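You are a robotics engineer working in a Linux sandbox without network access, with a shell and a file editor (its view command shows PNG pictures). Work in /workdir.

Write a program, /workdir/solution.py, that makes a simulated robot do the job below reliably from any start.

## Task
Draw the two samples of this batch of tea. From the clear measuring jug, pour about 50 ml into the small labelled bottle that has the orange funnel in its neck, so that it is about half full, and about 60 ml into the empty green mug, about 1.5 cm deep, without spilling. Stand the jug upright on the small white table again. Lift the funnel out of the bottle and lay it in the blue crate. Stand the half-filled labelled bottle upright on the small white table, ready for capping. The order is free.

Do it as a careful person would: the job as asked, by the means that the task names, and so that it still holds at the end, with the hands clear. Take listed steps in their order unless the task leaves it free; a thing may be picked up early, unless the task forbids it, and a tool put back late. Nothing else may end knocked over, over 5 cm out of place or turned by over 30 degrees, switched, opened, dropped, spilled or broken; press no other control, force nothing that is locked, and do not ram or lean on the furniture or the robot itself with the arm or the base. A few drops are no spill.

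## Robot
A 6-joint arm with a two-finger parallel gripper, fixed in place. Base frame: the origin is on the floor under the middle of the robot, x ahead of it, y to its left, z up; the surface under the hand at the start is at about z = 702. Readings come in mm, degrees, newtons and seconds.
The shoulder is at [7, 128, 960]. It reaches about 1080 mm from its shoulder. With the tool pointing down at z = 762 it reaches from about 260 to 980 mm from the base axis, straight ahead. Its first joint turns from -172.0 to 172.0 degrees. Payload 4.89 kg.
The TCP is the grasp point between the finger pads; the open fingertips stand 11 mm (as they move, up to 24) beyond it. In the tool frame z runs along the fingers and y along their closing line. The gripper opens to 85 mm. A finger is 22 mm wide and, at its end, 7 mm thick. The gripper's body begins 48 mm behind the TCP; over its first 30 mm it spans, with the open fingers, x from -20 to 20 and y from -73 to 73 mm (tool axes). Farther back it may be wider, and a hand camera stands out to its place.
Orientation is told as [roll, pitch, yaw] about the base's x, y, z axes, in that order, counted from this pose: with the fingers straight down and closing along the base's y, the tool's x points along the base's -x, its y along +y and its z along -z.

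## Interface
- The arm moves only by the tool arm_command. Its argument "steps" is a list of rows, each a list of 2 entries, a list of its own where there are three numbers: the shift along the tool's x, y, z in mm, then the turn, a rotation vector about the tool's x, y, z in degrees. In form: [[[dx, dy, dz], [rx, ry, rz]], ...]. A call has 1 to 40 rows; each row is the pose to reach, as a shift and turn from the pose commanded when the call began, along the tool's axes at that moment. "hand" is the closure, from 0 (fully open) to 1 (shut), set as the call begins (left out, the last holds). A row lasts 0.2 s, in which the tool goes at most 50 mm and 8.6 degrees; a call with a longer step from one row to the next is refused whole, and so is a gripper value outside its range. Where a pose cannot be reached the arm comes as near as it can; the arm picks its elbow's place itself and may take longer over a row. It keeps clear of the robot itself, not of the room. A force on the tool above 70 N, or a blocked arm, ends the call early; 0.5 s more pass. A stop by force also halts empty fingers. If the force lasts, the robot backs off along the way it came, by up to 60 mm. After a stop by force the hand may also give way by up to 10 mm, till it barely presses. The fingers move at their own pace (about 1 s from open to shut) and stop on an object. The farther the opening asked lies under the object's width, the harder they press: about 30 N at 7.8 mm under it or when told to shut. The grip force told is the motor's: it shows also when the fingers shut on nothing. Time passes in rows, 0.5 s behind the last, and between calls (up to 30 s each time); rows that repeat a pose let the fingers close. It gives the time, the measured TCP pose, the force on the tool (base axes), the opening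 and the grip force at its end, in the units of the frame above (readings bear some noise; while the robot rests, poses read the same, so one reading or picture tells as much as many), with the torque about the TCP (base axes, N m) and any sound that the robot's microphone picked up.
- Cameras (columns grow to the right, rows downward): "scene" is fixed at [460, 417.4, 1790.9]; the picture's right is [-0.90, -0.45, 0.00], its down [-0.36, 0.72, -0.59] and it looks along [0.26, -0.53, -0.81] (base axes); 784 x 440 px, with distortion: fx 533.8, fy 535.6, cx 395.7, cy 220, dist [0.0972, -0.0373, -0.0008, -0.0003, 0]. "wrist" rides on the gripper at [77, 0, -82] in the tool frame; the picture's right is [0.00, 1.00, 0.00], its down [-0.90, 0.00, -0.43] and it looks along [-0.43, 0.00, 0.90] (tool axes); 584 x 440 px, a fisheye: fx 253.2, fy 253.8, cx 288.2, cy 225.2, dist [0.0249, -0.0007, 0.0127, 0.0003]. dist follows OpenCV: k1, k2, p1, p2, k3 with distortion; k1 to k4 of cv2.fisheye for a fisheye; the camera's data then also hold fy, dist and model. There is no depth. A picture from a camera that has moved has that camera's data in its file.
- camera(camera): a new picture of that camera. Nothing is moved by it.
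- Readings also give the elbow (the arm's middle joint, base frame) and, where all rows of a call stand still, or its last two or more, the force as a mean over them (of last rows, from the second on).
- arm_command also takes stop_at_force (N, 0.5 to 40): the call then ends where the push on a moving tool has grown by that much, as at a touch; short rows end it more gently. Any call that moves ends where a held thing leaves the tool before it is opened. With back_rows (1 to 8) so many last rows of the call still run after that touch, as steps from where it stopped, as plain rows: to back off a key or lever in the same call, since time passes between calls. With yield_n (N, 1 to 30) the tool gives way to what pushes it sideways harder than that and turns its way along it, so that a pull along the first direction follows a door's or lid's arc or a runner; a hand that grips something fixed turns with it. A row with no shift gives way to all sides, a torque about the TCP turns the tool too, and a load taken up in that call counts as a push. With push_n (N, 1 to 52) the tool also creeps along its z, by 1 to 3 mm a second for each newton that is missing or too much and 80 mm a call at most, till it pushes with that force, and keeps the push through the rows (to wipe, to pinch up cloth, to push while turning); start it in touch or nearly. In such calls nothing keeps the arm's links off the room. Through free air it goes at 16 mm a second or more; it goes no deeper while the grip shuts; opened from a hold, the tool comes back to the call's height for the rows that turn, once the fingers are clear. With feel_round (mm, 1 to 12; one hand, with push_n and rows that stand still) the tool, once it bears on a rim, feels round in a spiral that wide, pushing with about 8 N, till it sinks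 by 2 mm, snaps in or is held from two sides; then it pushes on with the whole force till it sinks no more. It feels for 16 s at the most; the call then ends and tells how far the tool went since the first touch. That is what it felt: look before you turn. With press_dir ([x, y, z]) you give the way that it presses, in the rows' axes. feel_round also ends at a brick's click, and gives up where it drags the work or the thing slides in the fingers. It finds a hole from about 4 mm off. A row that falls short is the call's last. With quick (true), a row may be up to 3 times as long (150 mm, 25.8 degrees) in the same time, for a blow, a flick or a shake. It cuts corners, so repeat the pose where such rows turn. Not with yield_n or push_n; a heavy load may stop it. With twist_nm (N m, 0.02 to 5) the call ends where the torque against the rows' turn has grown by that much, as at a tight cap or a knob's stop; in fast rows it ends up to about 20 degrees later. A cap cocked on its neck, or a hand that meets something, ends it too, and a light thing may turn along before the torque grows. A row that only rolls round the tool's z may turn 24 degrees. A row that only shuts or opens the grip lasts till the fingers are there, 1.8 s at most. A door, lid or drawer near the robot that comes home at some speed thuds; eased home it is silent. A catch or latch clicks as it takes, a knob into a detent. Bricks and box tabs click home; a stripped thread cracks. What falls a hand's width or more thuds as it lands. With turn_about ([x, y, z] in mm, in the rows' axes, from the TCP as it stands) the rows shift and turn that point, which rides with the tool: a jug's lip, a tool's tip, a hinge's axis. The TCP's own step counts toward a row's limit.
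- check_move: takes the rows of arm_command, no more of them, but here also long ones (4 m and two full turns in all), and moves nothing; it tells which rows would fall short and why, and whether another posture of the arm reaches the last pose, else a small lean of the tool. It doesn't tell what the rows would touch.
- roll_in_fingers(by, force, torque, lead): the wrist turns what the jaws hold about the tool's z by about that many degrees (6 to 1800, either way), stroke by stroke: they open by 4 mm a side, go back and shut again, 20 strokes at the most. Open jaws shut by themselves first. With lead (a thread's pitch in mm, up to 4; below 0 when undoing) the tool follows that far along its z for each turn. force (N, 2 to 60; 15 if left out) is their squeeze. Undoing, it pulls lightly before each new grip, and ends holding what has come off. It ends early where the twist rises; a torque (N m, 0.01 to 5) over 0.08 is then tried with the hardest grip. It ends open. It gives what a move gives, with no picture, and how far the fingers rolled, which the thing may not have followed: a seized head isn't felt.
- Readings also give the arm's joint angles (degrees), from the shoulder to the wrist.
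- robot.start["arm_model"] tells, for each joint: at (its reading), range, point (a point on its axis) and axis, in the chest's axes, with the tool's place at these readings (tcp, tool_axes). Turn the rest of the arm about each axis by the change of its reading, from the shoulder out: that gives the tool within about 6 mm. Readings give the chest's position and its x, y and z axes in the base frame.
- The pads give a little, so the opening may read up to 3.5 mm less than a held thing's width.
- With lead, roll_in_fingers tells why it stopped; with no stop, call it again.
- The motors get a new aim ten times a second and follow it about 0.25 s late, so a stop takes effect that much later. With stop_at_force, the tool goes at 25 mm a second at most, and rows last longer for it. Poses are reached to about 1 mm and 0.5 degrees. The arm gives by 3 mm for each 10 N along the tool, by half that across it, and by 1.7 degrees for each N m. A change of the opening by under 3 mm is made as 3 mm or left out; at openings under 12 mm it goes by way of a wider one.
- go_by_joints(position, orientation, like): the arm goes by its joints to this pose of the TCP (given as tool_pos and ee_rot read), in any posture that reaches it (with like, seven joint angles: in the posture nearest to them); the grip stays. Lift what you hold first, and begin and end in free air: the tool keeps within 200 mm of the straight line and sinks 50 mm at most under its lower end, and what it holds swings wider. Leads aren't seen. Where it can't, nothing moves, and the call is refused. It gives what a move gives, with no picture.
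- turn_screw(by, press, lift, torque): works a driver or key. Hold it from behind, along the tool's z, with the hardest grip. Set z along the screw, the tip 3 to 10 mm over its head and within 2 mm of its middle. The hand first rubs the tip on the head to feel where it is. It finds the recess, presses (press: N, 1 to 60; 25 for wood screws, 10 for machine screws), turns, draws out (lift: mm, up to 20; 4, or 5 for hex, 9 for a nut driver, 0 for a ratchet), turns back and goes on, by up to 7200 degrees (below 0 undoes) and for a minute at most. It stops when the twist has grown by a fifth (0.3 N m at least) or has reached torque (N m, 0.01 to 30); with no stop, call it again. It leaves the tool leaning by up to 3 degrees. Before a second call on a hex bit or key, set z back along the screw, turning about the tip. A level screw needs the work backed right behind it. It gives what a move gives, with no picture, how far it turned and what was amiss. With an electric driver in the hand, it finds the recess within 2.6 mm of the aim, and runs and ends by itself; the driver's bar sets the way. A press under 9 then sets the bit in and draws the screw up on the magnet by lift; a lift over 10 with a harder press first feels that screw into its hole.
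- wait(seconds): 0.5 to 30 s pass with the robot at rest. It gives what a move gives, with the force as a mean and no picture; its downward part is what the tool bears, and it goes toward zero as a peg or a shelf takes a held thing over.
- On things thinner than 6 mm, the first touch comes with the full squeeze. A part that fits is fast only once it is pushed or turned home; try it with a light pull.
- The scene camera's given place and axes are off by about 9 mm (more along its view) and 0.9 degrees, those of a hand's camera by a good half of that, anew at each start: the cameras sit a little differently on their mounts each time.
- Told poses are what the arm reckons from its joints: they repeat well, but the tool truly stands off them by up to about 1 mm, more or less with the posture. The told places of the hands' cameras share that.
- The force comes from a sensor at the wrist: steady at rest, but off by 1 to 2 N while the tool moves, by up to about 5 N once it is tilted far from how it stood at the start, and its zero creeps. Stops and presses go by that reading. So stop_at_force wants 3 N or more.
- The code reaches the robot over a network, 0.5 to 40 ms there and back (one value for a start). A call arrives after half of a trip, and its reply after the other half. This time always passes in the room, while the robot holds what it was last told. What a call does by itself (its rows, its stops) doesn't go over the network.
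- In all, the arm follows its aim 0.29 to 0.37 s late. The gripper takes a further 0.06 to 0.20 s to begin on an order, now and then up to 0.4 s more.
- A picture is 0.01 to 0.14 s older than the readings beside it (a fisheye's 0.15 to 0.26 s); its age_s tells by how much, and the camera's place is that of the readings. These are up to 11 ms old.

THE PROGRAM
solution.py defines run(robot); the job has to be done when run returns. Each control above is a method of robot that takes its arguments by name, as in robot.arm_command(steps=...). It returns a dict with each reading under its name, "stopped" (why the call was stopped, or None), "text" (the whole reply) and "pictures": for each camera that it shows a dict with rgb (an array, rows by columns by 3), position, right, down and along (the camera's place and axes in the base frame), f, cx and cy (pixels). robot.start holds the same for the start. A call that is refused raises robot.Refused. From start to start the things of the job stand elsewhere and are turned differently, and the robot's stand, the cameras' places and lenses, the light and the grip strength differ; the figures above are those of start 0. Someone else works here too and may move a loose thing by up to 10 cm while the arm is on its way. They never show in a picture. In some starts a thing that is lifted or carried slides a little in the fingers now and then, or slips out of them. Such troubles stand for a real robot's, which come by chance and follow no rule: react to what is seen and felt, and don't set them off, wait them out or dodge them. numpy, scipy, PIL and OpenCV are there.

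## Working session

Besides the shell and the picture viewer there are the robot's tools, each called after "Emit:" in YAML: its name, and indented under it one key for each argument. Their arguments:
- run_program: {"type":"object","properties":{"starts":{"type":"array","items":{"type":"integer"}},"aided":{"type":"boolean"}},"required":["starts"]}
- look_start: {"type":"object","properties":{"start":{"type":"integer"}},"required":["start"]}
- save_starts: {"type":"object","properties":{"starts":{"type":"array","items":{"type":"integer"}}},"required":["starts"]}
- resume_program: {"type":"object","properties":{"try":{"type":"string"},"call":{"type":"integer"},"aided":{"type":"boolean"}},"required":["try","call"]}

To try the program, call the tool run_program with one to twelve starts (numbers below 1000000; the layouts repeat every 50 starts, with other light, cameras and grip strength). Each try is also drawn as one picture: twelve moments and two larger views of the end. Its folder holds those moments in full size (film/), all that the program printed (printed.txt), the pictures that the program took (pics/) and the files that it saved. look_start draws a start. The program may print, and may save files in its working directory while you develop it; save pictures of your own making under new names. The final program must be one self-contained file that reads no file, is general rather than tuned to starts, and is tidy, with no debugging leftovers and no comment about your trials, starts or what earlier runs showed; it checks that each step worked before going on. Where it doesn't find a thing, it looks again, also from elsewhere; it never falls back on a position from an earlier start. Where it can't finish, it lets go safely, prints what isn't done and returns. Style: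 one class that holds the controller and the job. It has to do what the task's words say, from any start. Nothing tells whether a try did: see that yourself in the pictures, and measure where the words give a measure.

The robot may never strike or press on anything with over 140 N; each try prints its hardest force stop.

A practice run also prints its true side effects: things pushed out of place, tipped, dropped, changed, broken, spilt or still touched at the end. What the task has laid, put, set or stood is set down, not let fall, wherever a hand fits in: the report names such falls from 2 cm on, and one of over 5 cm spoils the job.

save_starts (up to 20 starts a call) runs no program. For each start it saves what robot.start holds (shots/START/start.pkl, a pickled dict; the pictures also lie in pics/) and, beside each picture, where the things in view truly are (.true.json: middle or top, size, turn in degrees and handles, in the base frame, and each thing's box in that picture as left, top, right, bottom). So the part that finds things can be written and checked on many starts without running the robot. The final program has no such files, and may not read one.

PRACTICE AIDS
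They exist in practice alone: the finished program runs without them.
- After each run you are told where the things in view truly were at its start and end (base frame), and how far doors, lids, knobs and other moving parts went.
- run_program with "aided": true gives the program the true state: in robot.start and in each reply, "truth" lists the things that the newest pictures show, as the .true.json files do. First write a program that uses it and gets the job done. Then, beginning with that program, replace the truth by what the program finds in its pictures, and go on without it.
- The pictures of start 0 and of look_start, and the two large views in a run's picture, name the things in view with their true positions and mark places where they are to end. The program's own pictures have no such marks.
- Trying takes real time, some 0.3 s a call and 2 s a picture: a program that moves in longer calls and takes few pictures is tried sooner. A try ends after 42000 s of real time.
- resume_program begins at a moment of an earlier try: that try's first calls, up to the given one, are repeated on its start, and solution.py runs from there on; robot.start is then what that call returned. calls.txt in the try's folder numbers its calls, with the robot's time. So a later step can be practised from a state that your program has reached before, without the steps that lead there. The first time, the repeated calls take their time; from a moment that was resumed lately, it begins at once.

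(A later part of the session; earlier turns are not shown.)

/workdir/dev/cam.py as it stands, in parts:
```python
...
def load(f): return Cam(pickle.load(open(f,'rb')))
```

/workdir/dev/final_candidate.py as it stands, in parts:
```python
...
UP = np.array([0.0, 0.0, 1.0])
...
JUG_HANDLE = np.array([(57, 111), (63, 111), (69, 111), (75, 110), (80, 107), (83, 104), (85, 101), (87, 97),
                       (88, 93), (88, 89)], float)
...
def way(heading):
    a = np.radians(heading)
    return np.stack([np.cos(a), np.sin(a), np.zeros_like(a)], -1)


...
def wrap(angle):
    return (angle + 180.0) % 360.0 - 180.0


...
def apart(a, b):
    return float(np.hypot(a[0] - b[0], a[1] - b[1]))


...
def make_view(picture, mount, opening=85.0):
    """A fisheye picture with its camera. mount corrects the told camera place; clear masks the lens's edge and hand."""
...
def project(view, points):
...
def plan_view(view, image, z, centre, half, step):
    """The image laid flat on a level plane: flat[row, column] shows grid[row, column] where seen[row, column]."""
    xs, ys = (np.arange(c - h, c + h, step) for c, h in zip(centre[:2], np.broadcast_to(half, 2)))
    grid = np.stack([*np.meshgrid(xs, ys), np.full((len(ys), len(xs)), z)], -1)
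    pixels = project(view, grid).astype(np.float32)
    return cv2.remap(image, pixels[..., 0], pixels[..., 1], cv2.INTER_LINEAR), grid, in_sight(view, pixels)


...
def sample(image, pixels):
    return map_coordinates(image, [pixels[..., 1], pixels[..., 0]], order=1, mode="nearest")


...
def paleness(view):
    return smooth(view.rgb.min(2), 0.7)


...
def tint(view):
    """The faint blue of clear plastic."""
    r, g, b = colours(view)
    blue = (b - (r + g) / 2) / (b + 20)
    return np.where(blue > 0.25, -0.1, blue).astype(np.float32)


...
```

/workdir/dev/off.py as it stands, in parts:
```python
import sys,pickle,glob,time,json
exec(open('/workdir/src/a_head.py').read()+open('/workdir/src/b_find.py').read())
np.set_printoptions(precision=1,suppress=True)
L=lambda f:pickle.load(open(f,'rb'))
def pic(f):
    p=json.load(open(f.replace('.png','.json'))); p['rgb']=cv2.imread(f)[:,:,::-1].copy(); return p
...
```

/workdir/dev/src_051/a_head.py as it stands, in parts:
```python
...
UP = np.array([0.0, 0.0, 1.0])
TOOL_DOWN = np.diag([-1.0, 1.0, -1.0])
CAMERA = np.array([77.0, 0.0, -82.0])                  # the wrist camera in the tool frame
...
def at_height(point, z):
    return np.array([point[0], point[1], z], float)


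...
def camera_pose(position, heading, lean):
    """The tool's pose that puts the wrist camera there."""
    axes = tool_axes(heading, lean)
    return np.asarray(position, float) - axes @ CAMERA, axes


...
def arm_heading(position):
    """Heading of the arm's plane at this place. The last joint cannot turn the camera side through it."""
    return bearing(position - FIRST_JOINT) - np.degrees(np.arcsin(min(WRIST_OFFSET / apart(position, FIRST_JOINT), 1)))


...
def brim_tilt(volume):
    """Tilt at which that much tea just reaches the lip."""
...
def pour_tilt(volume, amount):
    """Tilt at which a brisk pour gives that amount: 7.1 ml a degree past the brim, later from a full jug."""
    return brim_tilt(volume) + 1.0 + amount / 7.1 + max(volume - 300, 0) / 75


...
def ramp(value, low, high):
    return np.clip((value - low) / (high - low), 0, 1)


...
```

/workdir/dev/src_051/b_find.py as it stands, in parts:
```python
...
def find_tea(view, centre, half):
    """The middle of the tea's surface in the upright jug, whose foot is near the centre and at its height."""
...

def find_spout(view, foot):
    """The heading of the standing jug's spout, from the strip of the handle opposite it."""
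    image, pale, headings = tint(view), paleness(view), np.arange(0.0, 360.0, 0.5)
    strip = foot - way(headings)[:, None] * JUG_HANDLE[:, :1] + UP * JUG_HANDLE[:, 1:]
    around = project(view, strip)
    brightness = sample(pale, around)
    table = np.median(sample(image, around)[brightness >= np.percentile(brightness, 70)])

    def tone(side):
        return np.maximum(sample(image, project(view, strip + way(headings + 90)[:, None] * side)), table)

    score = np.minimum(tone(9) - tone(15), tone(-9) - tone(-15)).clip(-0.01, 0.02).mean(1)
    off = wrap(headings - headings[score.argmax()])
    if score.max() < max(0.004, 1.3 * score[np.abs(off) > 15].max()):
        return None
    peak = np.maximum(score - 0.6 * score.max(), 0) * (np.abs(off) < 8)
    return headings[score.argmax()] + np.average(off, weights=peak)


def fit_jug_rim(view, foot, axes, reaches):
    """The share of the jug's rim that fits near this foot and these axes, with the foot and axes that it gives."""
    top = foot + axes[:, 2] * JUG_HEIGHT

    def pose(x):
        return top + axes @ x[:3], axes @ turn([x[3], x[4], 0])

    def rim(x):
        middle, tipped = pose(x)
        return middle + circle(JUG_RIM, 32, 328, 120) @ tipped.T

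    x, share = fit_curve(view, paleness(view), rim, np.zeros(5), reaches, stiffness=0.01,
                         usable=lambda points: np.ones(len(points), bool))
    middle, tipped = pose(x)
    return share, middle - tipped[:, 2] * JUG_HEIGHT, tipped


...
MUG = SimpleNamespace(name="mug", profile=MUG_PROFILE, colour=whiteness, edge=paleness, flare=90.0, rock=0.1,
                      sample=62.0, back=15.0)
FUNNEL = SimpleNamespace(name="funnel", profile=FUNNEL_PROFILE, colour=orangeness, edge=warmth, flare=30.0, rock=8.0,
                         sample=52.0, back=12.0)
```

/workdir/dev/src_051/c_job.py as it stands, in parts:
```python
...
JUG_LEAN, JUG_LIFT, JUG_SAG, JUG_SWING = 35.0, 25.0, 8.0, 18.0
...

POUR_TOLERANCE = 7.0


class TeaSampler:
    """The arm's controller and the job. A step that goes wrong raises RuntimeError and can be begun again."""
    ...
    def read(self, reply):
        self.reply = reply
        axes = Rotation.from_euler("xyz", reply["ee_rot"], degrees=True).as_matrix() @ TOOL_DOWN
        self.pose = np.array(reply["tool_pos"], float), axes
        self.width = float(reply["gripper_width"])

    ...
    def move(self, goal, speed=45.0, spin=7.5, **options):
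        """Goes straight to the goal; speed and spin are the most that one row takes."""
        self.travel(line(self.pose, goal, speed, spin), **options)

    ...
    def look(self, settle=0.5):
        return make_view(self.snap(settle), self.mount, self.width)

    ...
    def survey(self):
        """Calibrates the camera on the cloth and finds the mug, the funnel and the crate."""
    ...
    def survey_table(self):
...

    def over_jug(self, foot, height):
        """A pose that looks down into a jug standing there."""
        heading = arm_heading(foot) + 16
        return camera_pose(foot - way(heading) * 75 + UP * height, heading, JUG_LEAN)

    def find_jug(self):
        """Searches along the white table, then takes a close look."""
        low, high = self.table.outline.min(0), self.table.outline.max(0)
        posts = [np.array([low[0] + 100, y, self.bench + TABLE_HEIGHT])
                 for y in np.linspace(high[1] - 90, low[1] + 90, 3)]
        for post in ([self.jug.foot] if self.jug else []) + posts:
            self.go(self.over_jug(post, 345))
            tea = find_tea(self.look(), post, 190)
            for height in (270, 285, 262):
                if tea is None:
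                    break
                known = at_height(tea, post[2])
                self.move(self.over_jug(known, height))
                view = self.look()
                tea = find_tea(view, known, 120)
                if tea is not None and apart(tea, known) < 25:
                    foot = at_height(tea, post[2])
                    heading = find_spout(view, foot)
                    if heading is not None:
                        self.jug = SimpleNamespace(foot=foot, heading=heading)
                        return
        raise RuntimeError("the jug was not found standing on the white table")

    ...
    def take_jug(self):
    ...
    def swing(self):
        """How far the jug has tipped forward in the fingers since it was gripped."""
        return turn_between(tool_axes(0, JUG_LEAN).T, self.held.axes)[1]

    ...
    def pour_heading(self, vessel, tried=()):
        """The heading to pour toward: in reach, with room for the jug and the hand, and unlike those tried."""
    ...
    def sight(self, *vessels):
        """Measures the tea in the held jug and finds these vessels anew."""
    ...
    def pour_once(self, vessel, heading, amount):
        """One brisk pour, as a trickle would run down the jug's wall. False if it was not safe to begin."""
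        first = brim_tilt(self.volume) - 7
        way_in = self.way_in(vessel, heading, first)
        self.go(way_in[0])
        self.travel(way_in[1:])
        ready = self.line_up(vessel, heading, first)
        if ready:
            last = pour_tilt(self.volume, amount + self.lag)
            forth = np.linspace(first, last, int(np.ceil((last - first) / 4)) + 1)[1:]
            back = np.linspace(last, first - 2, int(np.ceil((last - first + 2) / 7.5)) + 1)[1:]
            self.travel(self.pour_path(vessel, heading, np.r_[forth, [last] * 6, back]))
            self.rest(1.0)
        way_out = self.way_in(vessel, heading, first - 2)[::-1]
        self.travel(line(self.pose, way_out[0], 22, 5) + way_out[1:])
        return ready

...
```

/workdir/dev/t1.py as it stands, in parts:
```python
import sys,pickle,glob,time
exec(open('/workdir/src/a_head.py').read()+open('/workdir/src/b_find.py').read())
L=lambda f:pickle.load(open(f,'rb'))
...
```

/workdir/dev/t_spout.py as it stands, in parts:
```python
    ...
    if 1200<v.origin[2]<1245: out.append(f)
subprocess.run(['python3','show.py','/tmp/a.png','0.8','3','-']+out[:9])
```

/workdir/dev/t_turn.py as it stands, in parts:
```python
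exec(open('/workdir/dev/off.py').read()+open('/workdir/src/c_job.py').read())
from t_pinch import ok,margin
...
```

```bash
cd /workdir/dev && cat > t_sp2.py <<'E'
from off import *
d=L('spout.pkl'); H=np.arange(0,360,.5)
def scores(view,foot):
    image, pale, headings = tint(view), paleness(view), H
    strip = foot - way(headings)[:, None] * JUG_HANDLE[:, :1] + UP * JUG_HANDLE[:, 1:]
    around = project(view, strip); brightness = sample(pale, around)
    table = np.median(sample(image, around)[brightness >= np.percentile(brightness, 70)])
    def tone(side): return np.maximum(sample(image, project(view, strip + way(headings + 90)[:, None] * side)), table)
    return np.minimum(tone(9) - tone(15), tone(-9) - tone(-15)).clip(-0.01, 0.02).mean(1), np.percentile(brightness,70)
if __name__=='__main__':
  for run,vs in d.items():
    n=int(run.split('start')[1])%50; true=180 if n in (5,17,25,42) else 10; line=''
    for t,f,m,foot,o,lean in vs:
        if t>vs[0][0]+7.5 or abs(lean-35)>3: break
        s,b=scores(make_view(pic(f),m),foot); near=np.abs(wrap(H-true))<8; far=np.abs(wrap(H-true))>15
        line+=' | h%d b%d %4.1f %4.1f@%3d'%(o[2]-949,b,1000*s[near].max(),1000*s[far].max(),H[far][s[far].argmax()])
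    print(run[:3],run[9:].ljust(5),line)
E
python3 t_sp2.py
```

```text
039 1072   | h326 b211 18.0  2.1@192 | h251 b183 15.6  3.0@190 | h242 b169 18.6  3.6@190
039 1276   | h343 b222 20.0  2.1@189 | h269 b225 11.1  2.0@292 | h260 b182 20.0  4.3@190
039 5021   | h342 b217 17.7  2.0@279 | h267 b200 13.9  1.9@231 | h258 b198 15.6  2.0@259
039 5025   | h338 b182 16.9  2.0@357 | h263 b170 20.0  1.3@216
040 5021  
041 5021   | h298 b211  5.1  8.5@149
042 5021   | h339 b215 13.7  4.3@190 | h265 b192 14.8  2.0@284 | h256 b183 18.1  3.1@191
043 6000   | h343 b197 20.0  2.0@280 | h269 b189 18.9  2.2@186 | h261 b181 19.4  3.8@189
043 6103   | h341 b213 18.1  2.0@281 | h265 b208 17.4  2.1@190 | h257 b200 17.9  2.4@189
043 6205  
043 6308   | h354 b165 20.0  3.0@280 | h277 b168 19.6  1.7@191 | h269 b157 20.0  4.2@188
043 6412   | h341 b196 19.2  2.0@290 | h267 b209 15.2  1.7@188 | h258 b177 19.9  5.2@190
043 6517   | h335 b191 13.8  6.2@238 | h260 b189 20.0  1.8@239
043 6619   | h345 b213 18.2  2.3@281 | h271 b193 16.8  2.4@191 | h262 b190 19.2  4.9@189
043 6722   | h347 b225 13.7  2.1@280 | h272 b210 13.8  2.0@255 | h263 b217 20.0  3.2@188
043 6824   | h339 b190 20.0  3.0@280 | h264 b182 19.1  3.0@192 | h256 b184 20.0  3.9@190
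043 6929   | h345 b180 20.0  2.0@289 | h271 b165 17.9  1.3@189 | h262 b165 18.9  5.4@189
043 7033   | h344 b201 20.0  2.0@280 | h270 b192 18.9  1.7@187 | h261 b162 19.9  4.3@188
043 7138   | h343 b191 20.0  2.1@192 | h269 b193 18.5  1.9@291 | h260 b171 20.0  4.6@190
044 40     | h338 b186 20.0  2.9@192 | h263 b171 18.9  2.3@ 73 | h255 b157 20.0  3.3@190
044 41     | h356 b208 17.4  4.0@280 | h282 b201 17.7  4.0@347 | h274 b179 19.4  3.6@189
044 42     | h335 b198 14.2  1.3@137 | h259 b174 20.0  2.4@248
044 43     | h348 b212 18.3  3.0@279 | h273 b195 19.2  2.5@192 | h264 b190 20.0  5.3@190
044 44     | h346 b218 18.0  2.0@281 | h272 b191 18.6  1.5@188 | h263 b206 19.7  2.1@188
044 45     | h342 b233 17.8  3.1@191 | h268 b214 18.8  2.4@191 | h259 b195 20.0  4.5@190
044 46     | h344 b204 17.1  3.3@280 | h270 b201 17.8  3.3@191 | h261 b181 18.2  2.5@185
044 47     | h353 b198 20.0  2.0@280 | h279 b192 18.8  2.0@290 | h269 b194 20.0  5.8@190
044 48     | h340 b196 20.0  3.5@280 | h264 b195 19.6  2.9@192 | h256 b189 20.0  5.5@189
044 49     | h341 b179 20.0  2.0@280 | h265 b183 18.5  4.1@190 | h257 b158 20.0  3.1@189
045 1092   | h350 b174 10.4  2.9@164 | h276 b162 19.5  0.5@354
045 2042   | h350 b216 19.6  6.9@247 | h275 b220 15.4  1.1@231
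045 42     | h334 b198 14.3  1.9@136 | h259 b173 20.0  3.0@246
045 8005  
045 8017   | h336 b174 20.0  7.6@239 | h262 b171 20.0  1.9@215
045 8025   | h350 b203 14.8  1.9@350 | h277 b198 20.0  2.5@346
046 10013  | h342 b192 20.0  2.6@281 | h266 b185 17.9  4.0@190 | h258 b179 20.0  3.4@189
046 10136 
046 9001   | h340 b235 15.5  3.0@281 | h266 b220 19.0  2.6@190 | h257 b201 19.7  5.3@190
046 9105   | h352 b194 10.3  2.2@241 | h276 b188 20.0  2.0@210
046 9210   | h347 b216 17.6  5.0@280 | h272 b211 10.8  6.3@349 | h263 b205 10.6  6.2@349
046 9317   | h346 b162  9.8  6.0@238 | h272 b170 20.0  2.0@238
046 9421   | h354 b202 20.0  2.4@191 | h279 b191 18.3  1.7@188 | h270 b175 19.6  3.0@187
046 9525   | h348 b186 20.0  4.0@262 | h273 b186 20.0  2.0@214
046 9630   | h342 b158 20.0  2.4@279 | h268 b144 18.4  3.0@192 | h258 b138 19.7  2.3@191
046 9734   | h348 b218 19.1  3.0@279 | h274 b216 18.9  2.0@290 | h266 b181 19.0  3.5@188
046 9842   | h350 b193 16.4  3.0@246 | h273 b172 20.0  1.2@233
046 9947   | h331 b184 20.0  2.0@290 | h256 b162 19.7  3.0@190 | h248 b166 20.0  2.3@ 74
048 6824   | h340 b190 20.0  2.0@283 | h264 b181 19.1  3.0@191 | h256 b184 20.0  3.9@190
048 9210   | h347 b216 17.7  4.2@280 | h271 b210 11.5  4.9@348 | h264 b205 10.5  5.8@349
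048 9630   | h343 b158 20.0  1.8@280 | h268 b144 18.8  3.0@191 | h259 b138 20.0  2.7@191
048 9842   | h347 b193 13.1  2.1@245 | h272 b171 20.0  1.9@206
049 10013  | h342 b192 20.0  2.0@281 | h266 b185 18.6  3.6@190 | h257 b179 20.0  2.7@190
049 10136 
049 9001   | h341 b236 14.1  3.0@280 | h266 b219 19.1  3.2@190 | h257 b202 20.0  5.2@190
049 9421   | h354 b202 19.9  3.8@282 | h279 b191 16.9  1.9@186 | h270 b175 20.0  3.0@187
049 9734   | h348 b218 19.5  3.0@280 | h274 b216 18.6  1.4@189 | h265 b180 19.2  3.2@188
050 10013  | h341 b192 20.0  3.0@280 | h266 b185 18.5  3.4@190 | h257 b180 20.0  2.4@190
050 10136 
050 9001   | h341 b236 15.1  3.6@192 | h265 b219 19.1  3.0@191 | h257 b201 20.0  5.2@190
050 9210   | h346 b216 17.7  5.2@280 | h271 b210 12.0  5.6@349 | h264 b206 11.8  8.0@348
050 9421   | h354 b202 19.9  2.0@192 | h281 b191 18.5  1.7@191 | h271 b176 20.0  3.4@188
050 9734   | h349 b218 20.0  3.0@279 | h275 b217 19.3  1.3@187 | h265 b180 18.9  3.4@188
051 11002  | h347 b183 19.2  3.6@280 | h272 b171 17.9  1.3@187 | h264 b158 18.8  3.5@189
051 11108  | h345 b198 20.0  3.0@279 | h270 b186 19.7  3.9@190 | h262 b187 20.0  3.0@186
051 11217  | h357 b208  7.4  3.7@ 72 | h281 b218 11.6  1.0@ 25
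051 11319  | h352 b202 17.9  2.5@191 | h278 b186 19.0  1.7@188 | h269 b187 19.2  3.6@190
051 11424  | h343 b199 18.0  2.1@191 | h268 b205 14.1  2.8@191 | h260 b174 20.0  3.8@190
051 11528  | h339 b243 18.3  8.3@ 85 | h263 b209 16.7  2.0@207 | h255 b209 14.3  2.0@260
051 11633  | h347 b251 10.5 12.3@247 | h273 b227  7.7  6.9@ 48 | h286 b249  6.9 12.0@253
051 11738  | h338 b196 20.0  3.0@280 | h263 b179 18.5  1.7@187 | h254 b173 20.0  4.4@189
051 11842  | h349 b178 13.8  6.9@247 | h273 b172 20.0  2.0@263
051 11944  | h334 b198 18.2  2.0@281 | h260 b198  6.0  1.9@219 | h251 b177 19.4  3.5@191
051 12011  | h339 b221 18.0  3.0@279 | h262 b193 18.9  3.5@190 | h254 b183 19.3  3.2@190
051 12149  | h338 b236 15.2  3.0@281 | h264 b210 17.8  3.9@190 | h256 b229  7.0  1.5@219
```

```bash
cd /workdir/dev && cat > t_sp3.py <<'E'
from t_sp2 import *
rows=[]
for run,k in (('051_start11633',0),('051_start11633',1),('051_start11633',2),('051_start11944',1),('051_start11217',0)):
    t,f,m,foot,o,lean=d[run][k]; v=make_view(pic(f),m)
    a=plan_view(v,v.rgb,1058,foot,115,0.8)[0]; b=plan_view(v,tint(v),1058,foot,115,0.8)[0]
    b=np.repeat(np.clip((b+0.01)/0.08*255,0,255).astype(np.uint8)[...,None],3,2)
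    rows.append(np.vstack([a[::-1,:,::-1],b[::-1]]))
cv2.imwrite('/tmp/a.png',np.hstack(rows))
E
python3 t_sp3.py
```

```text
(no output)
```

View /tmp/a.png

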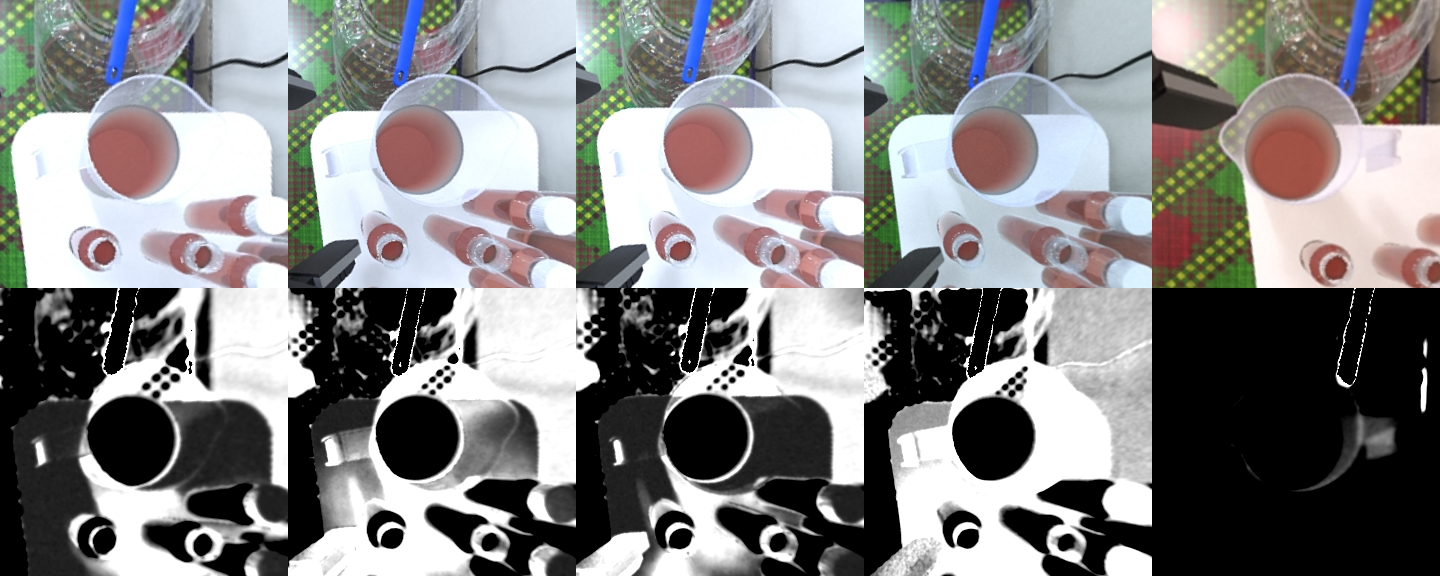

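```bash
cd /workdir/dev && cat > t_sp4.py <<'E'
from off import *
d=L('spout.pkl'); H=np.arange(0,360,.5); SIDES=(-15,-9,-4.5,0,4.5,9,15)
data=[]
for run,vs in d.items():
    if run[:3] in ('040','041'): continue
    n=int(run.split('start')[1])%50; true=180 if n in (5,17,25,42) else 10
    for t,f,m,foot,o,lean in vs:
        if abs(lean-35)>3 or o[2]-949<240 or apart(o,foot)>130: continue
        v=make_view(pic(f),m); image,pale=tint(v),paleness(v)
        strip = foot - way(H)[:, None] * JUG_HANDLE[:, :1] + UP * JUG_HANDLE[:, 1:]
        px=np.array([project(v, strip + way(H + 90)[:, None] * s) for s in SIDES])
        data.append(dict(run=run,t=t,h=o[2]-949,true=true if t<vs[0][0]+7.5 else None,T=sample(image,px),P=sample(pale,px),f=f))
pickle.dump(data,open('spout2.pkl','wb')); print(len(data))
E
python3 t_sp4.py; cat > t_sp5.py <<'E'
import pickle,numpy as np
D=pickle.load(open('spout2.pkl','rb')); H=np.arange(0,360,.5); wrap=lambda a:(a+180)%360-180
def base(x):
    T,P=x['T'],x['P']; hi=np.percentile(P[3],70); table=np.median(T[3][P[3]>=hi]); return np.maximum(T,table),P,hi
def old(x):
    T,P,hi=base(x); return np.minimum(T[1]-T[0],T[5]-T[6]).clip(-.01,.02).mean(1)
def mid(x):
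    T,P,hi=base(x); m=T[2:5].min(0); return np.minimum(np.minimum(T[1],m)-T[0],np.minimum(T[5],m)-T[6]).clip(-.01,.02).mean(1)
def gate(k,lo,hi_):
    def f(x):
        T,P,hi=base(x); c=np.minimum(T[1]-T[0],T[5]-T[6]).clip(-.01,.02)
        g=np.clip((P[1:6].min(0)/hi-lo)/(hi_-lo),0,1); return np.where(c>0,c*g,c).mean(1)
    return f
def gmid(lo,hi_):
    def f(x):
        T,P,hi=base(x); m=T[2:5].min(0); c=np.minimum(np.minimum(T[1],m)-T[0],np.minimum(T[5],m)-T[6]).clip(-.01,.02)
        g=np.clip((P[1:6].min(0)/hi-lo)/(hi_-lo),0,1); return np.where(c>0,c*g,c).mean(1)
    return f
V=dict(old=old,mid=mid,g1=gate(0,.25,.45),g2=gate(0,.35,.55),g3=gate(0,.45,.65),gm=gmid(.3,.5))
for x in D:
    if x['true'] is None:
        s=old(x); b=H[s.argmax()]
        if s.max()>.011 and s.max()>2.2*s[abs(wrap(H-b))>15].max(): x['true']=b
for k,f in V.items():
    R=[]
    for x in D:
        if x['true'] is None: continue
        s=f(x); R.append((s[abs(wrap(H-x['true']))<8].max(),s[abs(wrap(H-x['true']))>15].max()))
    R=1000*np.array(R); print(k,len(R),'true pct',np.percentile(R[:,0],[0,2,5,20,50]).round(1),'false pct',np.percentile(R[:,1],[50,90,98,100]).round(1),'ratio',np.sort(R[:,0]/np.maximum(R[:,1],.5))[:10].round(1))
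for x in D:
    if x['true'] is None or x['run']=='051_start11633':
        o=''
        for k,f in V.items():
            s=f(x); b=H[s.argmax()]; o+=' |%s %3d %4.1f %3.1f'%(k,b,1000*s.max(),1000*s[abs(wrap(H-b))>15].max())
        print(x['run'][:3],x['run'][9:].ljust(5),int(x['t']),int(x['h']),o)
E
python3 t_sp5.py
```

```text
318
old 266 true pct [ 6.   9.9 11.1 13.7 18. ] false pct [ 2.9  5.1  6.9 12.3] ratio [0.6 0.9 1.1 1.5 1.6 1.7 1.7 1.8 2.  2. ]
mid 266 true pct [-2.2  1.4  3.7 12.  15.2] false pct [1.9 3.4 5.5 9.7] ratio [-4.4 -2.7 -2.  -1.2  0.5  0.9  1.2  1.3  1.4  1.5]
g1 266 true pct [ 6.   8.9 11.  13.7 18. ] false pct [ 2.2  4.3  6.1 11.4] ratio [0.9 1.1 1.3 1.5 1.7 1.7 1.8 2.  2.2 2.2]
g2 266 true pct [ 6.   8.7 10.8 13.7 18. ] false pct [ 2.2  4.3  6.1 11.4] ratio [0.9 1.1 1.3 1.5 1.7 1.7 1.8 2.  2.2 2.2]
g3 266 true pct [ 6.   8.2 10.5 13.3 18. ] false pct [ 2.1  4.3  6.1 11. ] ratio [0.9 1.1 1.3 1.5 1.7 1.7 1.8 2.  2.2 2.2]
gm 266 true pct [-2.2  1.4  3.7 12.  15.2] false pct [1.9 3.4 5.5 9.7] ratio [-4.4 -2.7 -2.  -1.2  0.5  0.9  1.2  1.3  1.4  1.5]
039 5025  53 263  |old 271  8.6 2.2 |mid 276  6.2 2.0 |g1 271  8.6 2.2 |g2 271  8.3 2.2 |g3 276  7.3 2.2 |gm 276  6.2 2.0
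043 6517  81 335  |old  18 14.0 7.0 |mid  19 12.9 0.0 |g1  18 14.0 0.9 |g2  18 14.0 0.9 |g3  18 14.0 0.9 |gm  19 12.9 0.0
043 6517  114 335  |old  19 14.0 7.0 |mid  19 14.0 0.0 |g1  19 14.0 1.3 |g2  19 14.0 1.3 |g3  19 14.0 1.3 |gm  19 14.0 0.0
043 6517  117 259  |old  19 11.0 2.0 |mid  20 10.2 2.0 |g1  19 11.0 2.0 |g2  19 11.0 2.0 |g3  19 11.0 2.0 |gm  20 10.2 2.0
045 1092  52 350  |old 252 10.9 2.1 |mid 253  3.4 1.7 |g1 252  6.4 2.1 |g2 247  4.0 2.1 |g3 247  4.0 2.1 |gm 253  2.5 1.7
045 1092  81 350  |old 313 10.9 4.6 |mid 313 10.0 1.0 |g1 313 10.9 1.5 |g2 313 10.9 1.5 |g3 313 10.9 1.5 |gm 313 10.0 1.0
045 1092  83 275  |old 314 10.3 2.5 |mid 314  9.7 2.0 |g1 314 10.3 2.5 |g2 314 10.3 2.5 |g3 314 10.1 2.5 |gm 314  9.7 2.0
045 2042  55 275  |old 259  9.9 1.6 |mid 209  1.1 0.6 |g1 259  7.7 1.6 |g2 258  4.3 1.6 |g3 258  1.7 1.6 |gm 209  1.1 0.6
045 2042  81 350  |old 313 10.9 6.9 |mid 312  9.7 0.2 |g1 313 10.9 0.4 |g2 313 10.9 0.4 |g3 313 10.9 0.4 |gm 312  9.7 0.2
045 2042  83 275  |old 311  8.8 3.4 |mid 312  2.0 1.0 |g1 311  8.8 3.4 |g2 311  8.2 2.4 |g3 311  7.6 2.0 |gm 312  2.0 1.0
045 2042  116 275  |old  15 10.0 2.6 |mid  13 10.0 1.0 |g1  15 10.0 2.0 |g2  15 10.0 2.0 |g3  15 10.0 2.0 |gm  13 10.0 1.0
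045 42    54 335  |old 247 10.0 1.6 |mid 247  6.7 1.3 |g1 247 10.0 1.6 |g2 247 10.0 1.6 |g3 247  9.9 1.6 |gm 247  6.7 1.3
045 42    83 335  |old 319  9.3 0.4 |mid 320  9.0 0.0 |g1 319  9.3 0.4 |g2 319  9.3 0.4 |g3 319  9.3 0.4 |gm 320  9.0 0.0
045 42    86 259  |old 317  9.8 3.3 |mid 317  9.7 2.0 |g1 317  9.8 3.3 |g2 317  9.8 2.0 |g3 317  9.8 2.0 |gm 317  9.7 2.0
045 42    101 335  |old 319 10.2 2.0 |mid 319  7.6 0.9 |g1 319 10.2 2.0 |g2 319 10.2 2.0 |g3 319 10.2 2.0 |gm 319  7.6 0.9
045 42    103 259  |old 317 10.0 2.7 |mid 318  9.2 2.0 |g1 317 10.0 2.2 |g2 317 10.0 2.0 |g3 317 10.0 2.0 |gm 318  9.2 2.0
045 8017  55 336  |old 280 14.7 9.5 |mid 280  6.3 2.0 |g1 280 14.6 2.0 |g2 280 13.4 2.0 |g3 280 11.2 2.0 |gm 280  6.3 2.0
045 8017  88 337  |old 324 14.0 7.7 |mid 324 14.0 2.9 |g1 324 14.0 3.5 |g2 324 14.0 3.5 |g3 324 14.0 3.5 |gm 324 14.0 2.9
045 8017  120 337  |old 348 14.0 7.5 |mid 348 13.7 0.0 |g1 348 14.0 3.3 |g2 348 14.0 3.3 |g3 348 14.0 3.3 |gm 348 13.7 0.0
045 8017  146 336  |old  18 14.3 10.5 |mid  17 14.0 0.2 |g1  18 14.3 1.2 |g2  18 14.3 1.2 |g3  18 14.2 1.2 |gm  17 14.0 0.2
045 8025  53 352  |old 282  9.7 2.0 |mid 282  6.9 2.0 |g1 282  9.4 2.0 |g2 280  8.5 2.0 |g3 280  8.1 2.0 |gm 282  6.9 2.0
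045 8025  85 276  |old 328 10.6 2.3 |mid 328 10.0 2.0 |g1 328 10.6 2.3 |g2 328 10.6 2.3 |g3 329 10.5 2.3 |gm 328 10.0 2.0
046 9317  55 348  |old 280  8.7 2.0 |mid 281  7.6 2.0 |g1 280  8.7 2.0 |g2 280  8.7 2.0 |g3 280  8.7 2.0 |gm 281  7.6 2.0
046 9317  57 272  |old 280 10.9 2.0 |mid 280  3.2 2.0 |g1 280 10.9 2.0 |g2 280 10.9 2.0 |g3 280 10.9 2.0 |gm 280  3.2 2.0
046 9317  89 347  |old  19 10.9 1.6 |mid  20 10.2 0.0 |g1  19 10.9 1.2 |g2  19 10.9 1.2 |g3  19 10.9 1.2 |gm  20 10.2 0.0
046 9317  92 272  |old  20 10.9 1.9 |mid  20 10.9 1.6 |g1  20 10.9 1.9 |g2  20 10.9 1.9 |g3  20 10.9 1.9 |gm  20 10.9 1.6
046 9842  53 274  |old 257  6.8 2.0 |mid  71  1.6 1.2 |g1 257  3.7 2.0 |g2 245  2.4 2.0 |g3 245  2.4 2.0 |gm  71  1.6 1.2
046 9842  80 349  |old 309 12.2 6.0 |mid 310 11.3 0.6 |g1 309 12.2 2.1 |g2 309 12.2 2.1 |g3 309 12.2 2.1 |gm 310 11.3 0.6
046 9842  83 274  |old 309 10.2 3.0 |mid 308  7.6 1.2 |g1 309 10.2 2.2 |g2 309 10.2 2.0 |g3 309 10.2 2.0 |gm 308  7.6 1.2
048 9842  53 272  |old 256  8.9 2.0 |mid 191  1.9 1.7 |g1 257  2.9 2.0 |g2 244  2.9 2.0 |g3 244  2.9 2.0 |gm 191  1.9 1.7
048 9842  81 271  |old 311  8.7 3.0 |mid 309  7.8 1.9 |g1 311  8.7 3.0 |g2 311  8.7 2.0 |g3 311  8.7 2.0 |gm 309  7.8 1.9
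051 11217 54 357  |old 280 11.6 10.0 |mid 280  8.1 2.0 |g1 280 11.6 2.0 |g2 280 11.6 2.0 |g3 280 11.6 2.0 |gm 280  8.1 2.0
051 11217 87 357  |old  21  9.5 5.9 |mid  21  7.8 0.5 |g1  21  9.5 2.2 |g2  21  9.5 2.2 |g3  21  9.5 2.2 |gm  21  7.8 0.4
051 11217 92 272  |old  22 10.8 2.9 |mid  22 10.8 2.0 |g1  22 10.8 2.9 |g2  22 10.8 2.9 |g3  22 10.8 2.9 |gm  22 10.8 2.0
051 11633 22 347  |old 247 12.3 11.4 |mid  84  9.7 9.1 |g1  84 11.4 10.5 |g2  84 11.4 10.5 |g3  84 11.0 10.5 |gm  84  9.7 9.1
051 11633 24 273  |old  10  7.7 6.9 |mid  10  6.3 2.1 |g1  10  7.7 6.9 |g2  10  7.7 6.9 |g3  10  7.7 6.9 |gm  10  6.3 2.1
051 11633 26 286  |old 253 12.0 6.9 |mid  10  6.8 1.8 |g1  10  6.9 5.4 |g2  10  6.9 5.4 |g3  10  6.9 5.4 |gm  10  6.8 1.8
051 11633 52 347  |old  77  8.6 5.0 |mid  79  8.0 0.3 |g1  77  8.6 3.5 |g2  77  8.6 3.5 |g3  77  8.6 3.5 |gm  79  8.0 0.3
051 11633 55 273  |old 158  7.3 6.5 |mid 158  6.8 2.4 |g1 158  7.3 6.5 |g2 158  7.3 6.5 |g3 158  7.3 6.5 |gm 158  6.8 2.4
051 11633 57 287  |old 251 10.2 6.4 |mid 251  5.0 0.3 |g1  62  6.4 5.5 |g2  62  6.3 5.4 |g3  83  5.4 3.4 |gm 251  1.1 0.3
051 11633 83 348  |old 130 12.6 9.1 |mid 130  7.7 7.3 |g1 130 12.6 9.1 |g2 130 12.6 9.1 |g3 130 12.6 9.1 |gm 130  7.7 7.3
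051 11633 85 272  |old 130  7.7 5.6 |mid  90  2.9 2.0 |g1 130  7.7 5.6 |g2 130  7.7 5.6 |g3 130  7.7 5.6 |gm  90  2.9 2.0
051 11633 113 347  |old 174 20.0 12.0 |mid 174 19.6 10.7 |g1 174 20.0 12.0 |g2 174 20.0 12.0 |g3 174 20.0 12.0 |gm 174 19.6 10.7
051 11633 116 272  |old 176 16.0 7.6 |mid 175 14.6 3.4 |g1 176 16.0 7.6 |g2 176 16.0 7.6 |g3 176 16.0 7.6 |gm 175 14.6 3.4
051 11633 142 347  |old 241 11.0 9.9 |mid  91  8.3 6.1 |g1 241 11.0 9.9 |g2 241 11.0 9.9 |g3 241 10.2 9.9 |gm  91  8.3 5.6
051 11633 144 272  |old 233  4.5 3.0 |mid   1  0.0 0.0 |g1  93  3.0 1.7 |g2  93  3.0 1.7 |g3  93  3.0 1.7 |gm   1  0.0 0.0
051 11633 171 347  |old 316 14.6 7.9 |mid 316  7.1 6.8 |g1 316 14.6 7.9 |g2 316 12.4 7.9 |g3 315  8.6 7.9 |gm 316  7.1 6.8
051 11633 173 273  |old 319 10.0 7.1 |mid 156  3.8 2.8 |g1 319  9.3 6.0 |g2 319  7.7 4.6 |g3 319  6.8 4.6 |gm 156  3.8 1.1
051 11633 200 347  |old 346 14.6 5.6 |mid 346  9.2 3.5 |g1 346 14.6 5.6 |g2 346 14.6 5.6 |g3 346 14.6 5.6 |gm 346  9.2 3.5
051 11633 202 272  |old 345  9.9 4.7 |mid 179  0.0 0.0 |g1 345  8.3 4.6 |g2 345  5.3 4.6 |g3  52  4.6 3.9 |gm 179  0.0 0.0
051 11633 227 348  |old  20 12.1 8.5 |mid  21 11.0 7.2 |g1  20 12.1 8.5 |g2  20 12.1 8.5 |g3  20 12.1 8.5 |gm  21 11.0 7.2
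051 11633 230 272  |old  21  8.3 7.4 |mid  21  6.9 4.0 |g1  21  8.3 7.3 |g2  21  8.3 3.5 |g3  21  8.3 3.5 |gm  21  6.9 3.1
051 11633 232 288  |old  21 16.7 2.0 |mid  22 11.3 1.9 |g1  21 16.7 2.0 |g2  21 16.7 2.0 |g3  21 16.7 2.0 |gm  22 11.3 1.9
051 11633 234 264  |old  21 12.3 5.3 |mid  21  6.3 0.0 |g1  21 12.3 5.3 |g2  21 12.3 5.3 |g3  21 12.3 5.1 |gm  21  6.3 0.0
051 11842 52 348  |old 250  7.5 1.9 |mid 249  6.1 1.9 |g1 249  6.9 1.9 |g2 248  6.7 1.9 |g3 248  6.3 1.9 |gm 249  6.1 1.9
051 11842 55 274  |old 256  7.7 2.3 |mid 192  1.8 1.5 |g1 245  5.8 2.3 |g2 245  5.8 2.3 |g3 245  5.8 2.3 |gm 192  1.8 1.5
051 11842 83 349  |old 308 11.8 6.0 |mid 308 11.4 0.4 |g1 308 11.8 1.6 |g2 308 11.8 1.6 |g3 308 11.8 1.6 |gm 308 11.4 0.4
051 11842 85 274  |old 308 10.6 3.7 |mid 308  9.8 1.9 |g1 308 10.6 3.7 |g2 308 10.6 2.9 |g3 308 10.6 2.9 |gm 308  9.8 1.9
```

```bash
cd /workdir && python3 - <<'E'
p='src/b_find.py'; s=open(p).read()
a=s.index('def find_spout('); b=s.index('def fit_jug_rim(')
s=s[:a]+'''def handle_marks(view, foot):
    """For each of the spout's HEADINGS, how well the standing jug's handle shows opposite it as a pale, bluish strip."""
    image, pale = tint(view), paleness(view)
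    strip = foot - way(HEADINGS)[:, None] * JUG_HANDLE[:, :1] + UP * JUG_HANDLE[:, 1:]
    lines = np.array([project(view, strip + way(HEADINGS + 90)[:, None] * side) for side in (-15, -9, 0, 9, 15)])
    tone, brightness = sample(image, lines), sample(pale, lines)
    white = np.percentile(brightness[2], 70)
    tone = np.maximum(tone, np.median(tone[2][brightness[2] >= white]))
    contrast = np.minimum(tone[1] - tone[0], tone[3] - tone[4]).clip(-0.01, 0.02)
    return np.minimum(contrast, contrast * ramp(brightness[1:4].min(0) / white, 0.25, 0.45)).mean(1)


def find_spout(marks):
    """The spout's heading from the handle's marks in one view or more; None while a rival is too near."""
    score = np.mean(marks, axis=0)
    off = wrap(HEADINGS - HEADINGS[score.argmax()])
    if score.max() < (1 + 1.6 / len(marks)) * max(0.004, score[np.abs(off) > 15].max()):
        return None
    peak = np.maximum(score - 0.6 * score.max(), 0) * (np.abs(off) < 8)
    return HEADINGS[score.argmax()] + np.average(off, weights=peak)


'''+s[b:]
open(p,'w').write(s)
p='src/a_head.py'; s=open(p).read()
s=s.replace('TOOL_DOWN = np.diag','HEADINGS = np.arange(0.0, 360.0, 0.5)\nTOOL_DOWN = np.diag')
open(p,'w').write(s)
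p='src/c_job.py'; s=open(p).read()
def rep(a,b):
    global s
    assert s.count(a)==1,a
    s=s.replace(a,b)
rep('''    def over_jug(self, foot, height):
        """A pose that looks down into a jug standing there."""
        heading = arm_heading(foot) + 16
        return camera_pose(foot - way(heading) * 75 + UP * height, heading, JUG_LEAN)
''','''    def over_jug(self, foot, height, side=0.0):
        """A pose that looks down into a jug standing there, from that many degrees round it."""
        heading = arm_heading(foot) + 16
        return camera_pose(foot - way(heading + side) * 75 + UP * height, heading, JUG_LEAN)
''')
rep('then takes a close look."""','then takes close looks till the handle is beyond doubt."""')
a=s.index('            tea = find_tea(self.look(), post, 190)'); b=s.index('        raise RuntimeError("the jug was not found standing')
s=s[:a]+'''            tea, marks = find_tea(self.look(), post, 190), []
            for height, side in JUG_VIEWS:
                if tea is None:
                    break
                known = at_height(tea, post[2])
                self.move(self.over_jug(known, height, side))
                view = self.look()
                tea = find_tea(view, known, 120)
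                if tea is None or apart(tea, known) > 25:
                    marks = []
                    continue
                foot = at_height(tea, post[2])
                marks.append(handle_marks(view, foot))
                heading = find_spout(marks)
                if heading is not None:
                    self.jug = SimpleNamespace(foot=foot, heading=heading)
                    return
'''+s[b:]
rep('''
POUR_TOLERANCE''','''JUG_VIEWS = [(270, 0), (285, 45), (285, -45), (262, 20), (300, -20), (275, 70)]         # as (height, side)

POUR_TOLERANCE''')
open(p,'w').write(s)
E
awk 'length>120' src/*.py; cat dev/rank.py; ls shots | wc -l; grep -n "find_spout" dev/dbg.py src/*.py
cd dev; cat > t_sp6.py <<'E'
from off import *
d=L('spout.pkl'); n=0; none=0
for run,vs in d.items():
    if run[:3] in ('040','041'): continue
    k=int(run.split('start')[1])%50; true=180 if k in (5,17,25,42) else 10
    for t,f,m,foot,o,lean in vs:
        if abs(lean-35)>3 or not 240<o[2]-949<300 or apart(o,foot)>130 or t>vs[0][0]+7.5: continue
        h=find_spout([handle_marks(make_view(pic(f),m),foot)]); n+=1
        if h is None or abs(wrap(h-true))>3.5: print(run,t,h)
print(n)
vs=d['051_start11633'][:3]; M=[handle_marks(make_view(pic(f),m),foot) for t,f,m,foot,o,lean in vs]; print(find_spout(M[1:]),find_spout(M))
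E
python3 t_sp6.py
```

```text
    """For each of the spout's HEADINGS, how well the standing jug's handle shows opposite it as a pale, bluish strip."""
exec(open('/workdir/dev/off.py').read())
import os
def feats(f):
    p=pic(f); rgb=p['rgb']; v=make_view(p,np.zeros(6)); g=smooth(rgb.max(2),1.0)
    # finger inner edges: per row the dark runs in the lower picture
    dark=(g<np.percentile(g[150:400,100:480],30)*1.0)&((rgb.max(2).astype(int)-rgb.min(2))<14)
    dark=cv2.morphologyEx(dark.astype(np.uint8),cv2.MORPH_OPEN,np.ones((7,7)))
    n,lab,st,_=cv2.connectedComponentsWithStats(dark)
    tips=[]
    for side in (slice(90,250),slice(330,490)):
        m=np.zeros_like(dark); m[230:400,side]=1
        big=np.isin(lab,[i for i in range(1,n) if st[i,4]>1500])&(m>0)
        r,c=np.nonzero(big)
        if not len(r): tips.append((np.nan,np.nan)); continue
        top=r.min(); tips.append((c[r<top+6].mean(),top))
    gap=(tips[1][0]-tips[0][0])/p['f']; mid=((tips[1][0]+tips[0][0])/2-p['cx'])/p['f']; row=((tips[0][1]+tips[1][1])/2-p['cy'])/p['f']
    flat,_,seen=plan_view(v,rgb,702,(550,0),(200,300),2.0); fl=flat[seen].astype(float)
    med=np.median(fl,0); 
    gray=rgb.mean(2).astype(np.float32); c=(slice(100,260),slice(180,400))
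    sharp=(gray-smooth(gray,1.2))[c].std()/(gray-smooth(gray,5))[c].std()
    noise=(gray-cv2.medianBlur(gray,3))[cv2.erode(dark,np.ones((9,9)))*(np.arange(440)[:,None]>300)*(abs(np.arange(584)-292)<190)>0].std()
    return [gap,mid,row,med.mean(),np.log(fl[:,0].mean()/fl[:,2].mean()),np.log(fl[:,1].mean()**2/fl[:,0].mean()/fl[:,2].mean()),sharp,noise,p['f']]
names='gap mid row bright r/b green sharp noise f'.split()
done={d.split('start')[1]:feats(pics(os.path.basename(d))[0]) for d in glob.glob('/workdir/runs/02[78]_*')}
new={os.path.basename(d):feats(d+'/pics/000_wrist.png') for d in glob.glob('/workdir/shots/????')}
D=np.array(list(done.values())); N=np.array(list(new.values())); k=np.array(list(new))
print('1072',np.round(done['1072'],3).tolist())
for i,nm in enumerate(names):
    o=np.argsort(np.nan_to_num(N[:,i],nan=np.nanmedian(N[:,i])))
    print(nm,'run %.2f..%.2f'%(np.nanmin(D[:,i]),np.nanmax(D[:,i])),'low',[(str(k[j]),round(float(N[j,i]),2)) for j in o[:4]],'high',[(str(k[j]),round(float(N[j,i]),2)) for j in o[::-1][:4]])
160
src/b_find.py:131:def find_spout(marks):
src/c_job.py:273:                heading = find_spout(marks)
046_start9210 25.1 None
046_start9210 27.7 None
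048_start9210 24.8 None
048_start9210 27.3 None
050_start9210 25.0 None
050_start9210 27.6 None
051_start11633 24.8 None
051_start11633 26.8 None
051_start11944 25.3 None
051_start12149 27.6 None
119
None None
```

```bash
cd /workdir && python3 - <<'E'
p='src/b_find.py'; s=open(p).read()
s=s.replace('''"""For each of the spout's HEADINGS, how well the standing jug's handle shows opposite it as a pale, bluish strip."""''','''"""For each heading of the standing jug's spout, how well its handle shows opposite as a pale, bluish strip."""''')
open(p,'w').write(s)
E
rm -rf dev/src_051b; cp -r src dev/src_051b; python3 - <<'E'
p='/workdir/src/c_job.py'; s=open(p).read()
def rep(a,b):
    global s
    assert s.count(a)==1,a
    s=s.replace(a,b)
rep('(last - first) / 4)','(last - first) / 7)')
rep('[last] * 6','[last] * 3')
open(p,'w').write(s)
p='/workdir/src/a_head.py'; s=open(p).read()
rep('7.1 ml a degree','9.2 ml a degree')
rep('+ 1.0 + amount / 7.1 + max(volume - 300, 0) / 75','+ 4.3 + amount / 9.2 + max(volume - 300, 0) / 45')
open(p,'w').write(s)
E
cat > dev/x_law.py <<'E'

def _run(self):
    self.survey(); self.survey_table(); self.take_jug()
    k = int(abs(self.places['mug'][1])) % 3
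    for vessel, amount in [(MUG, 62), (FUNNEL, 52)] + [(MUG, a) for a in ((8, 25, 52), (15, 62, 8), (35, 10, 20))[k]]:
        self.sight(vessel); v0 = self.volume; seat = self.swing()
        ok = self.pour_once(vessel, self.pour_heading(vessel), amount); s0 = self.swing()
        self.sight(vessel)
        print('LAW', vessel.name, ok, round(v0, 1), amount, round(pour_tilt(v0, amount) - brim_tilt(v0), 2), round(v0 - self.volume, 1), 'slid', round(self.swing() - s0, 1))
def run(robot):
    try: _run(TeaSampler(robot))
    except RuntimeError as e: print('stopped', e)
E
dev/build.sh dev/dbg.py dev/x_law.py
```

```text
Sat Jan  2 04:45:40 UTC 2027
```

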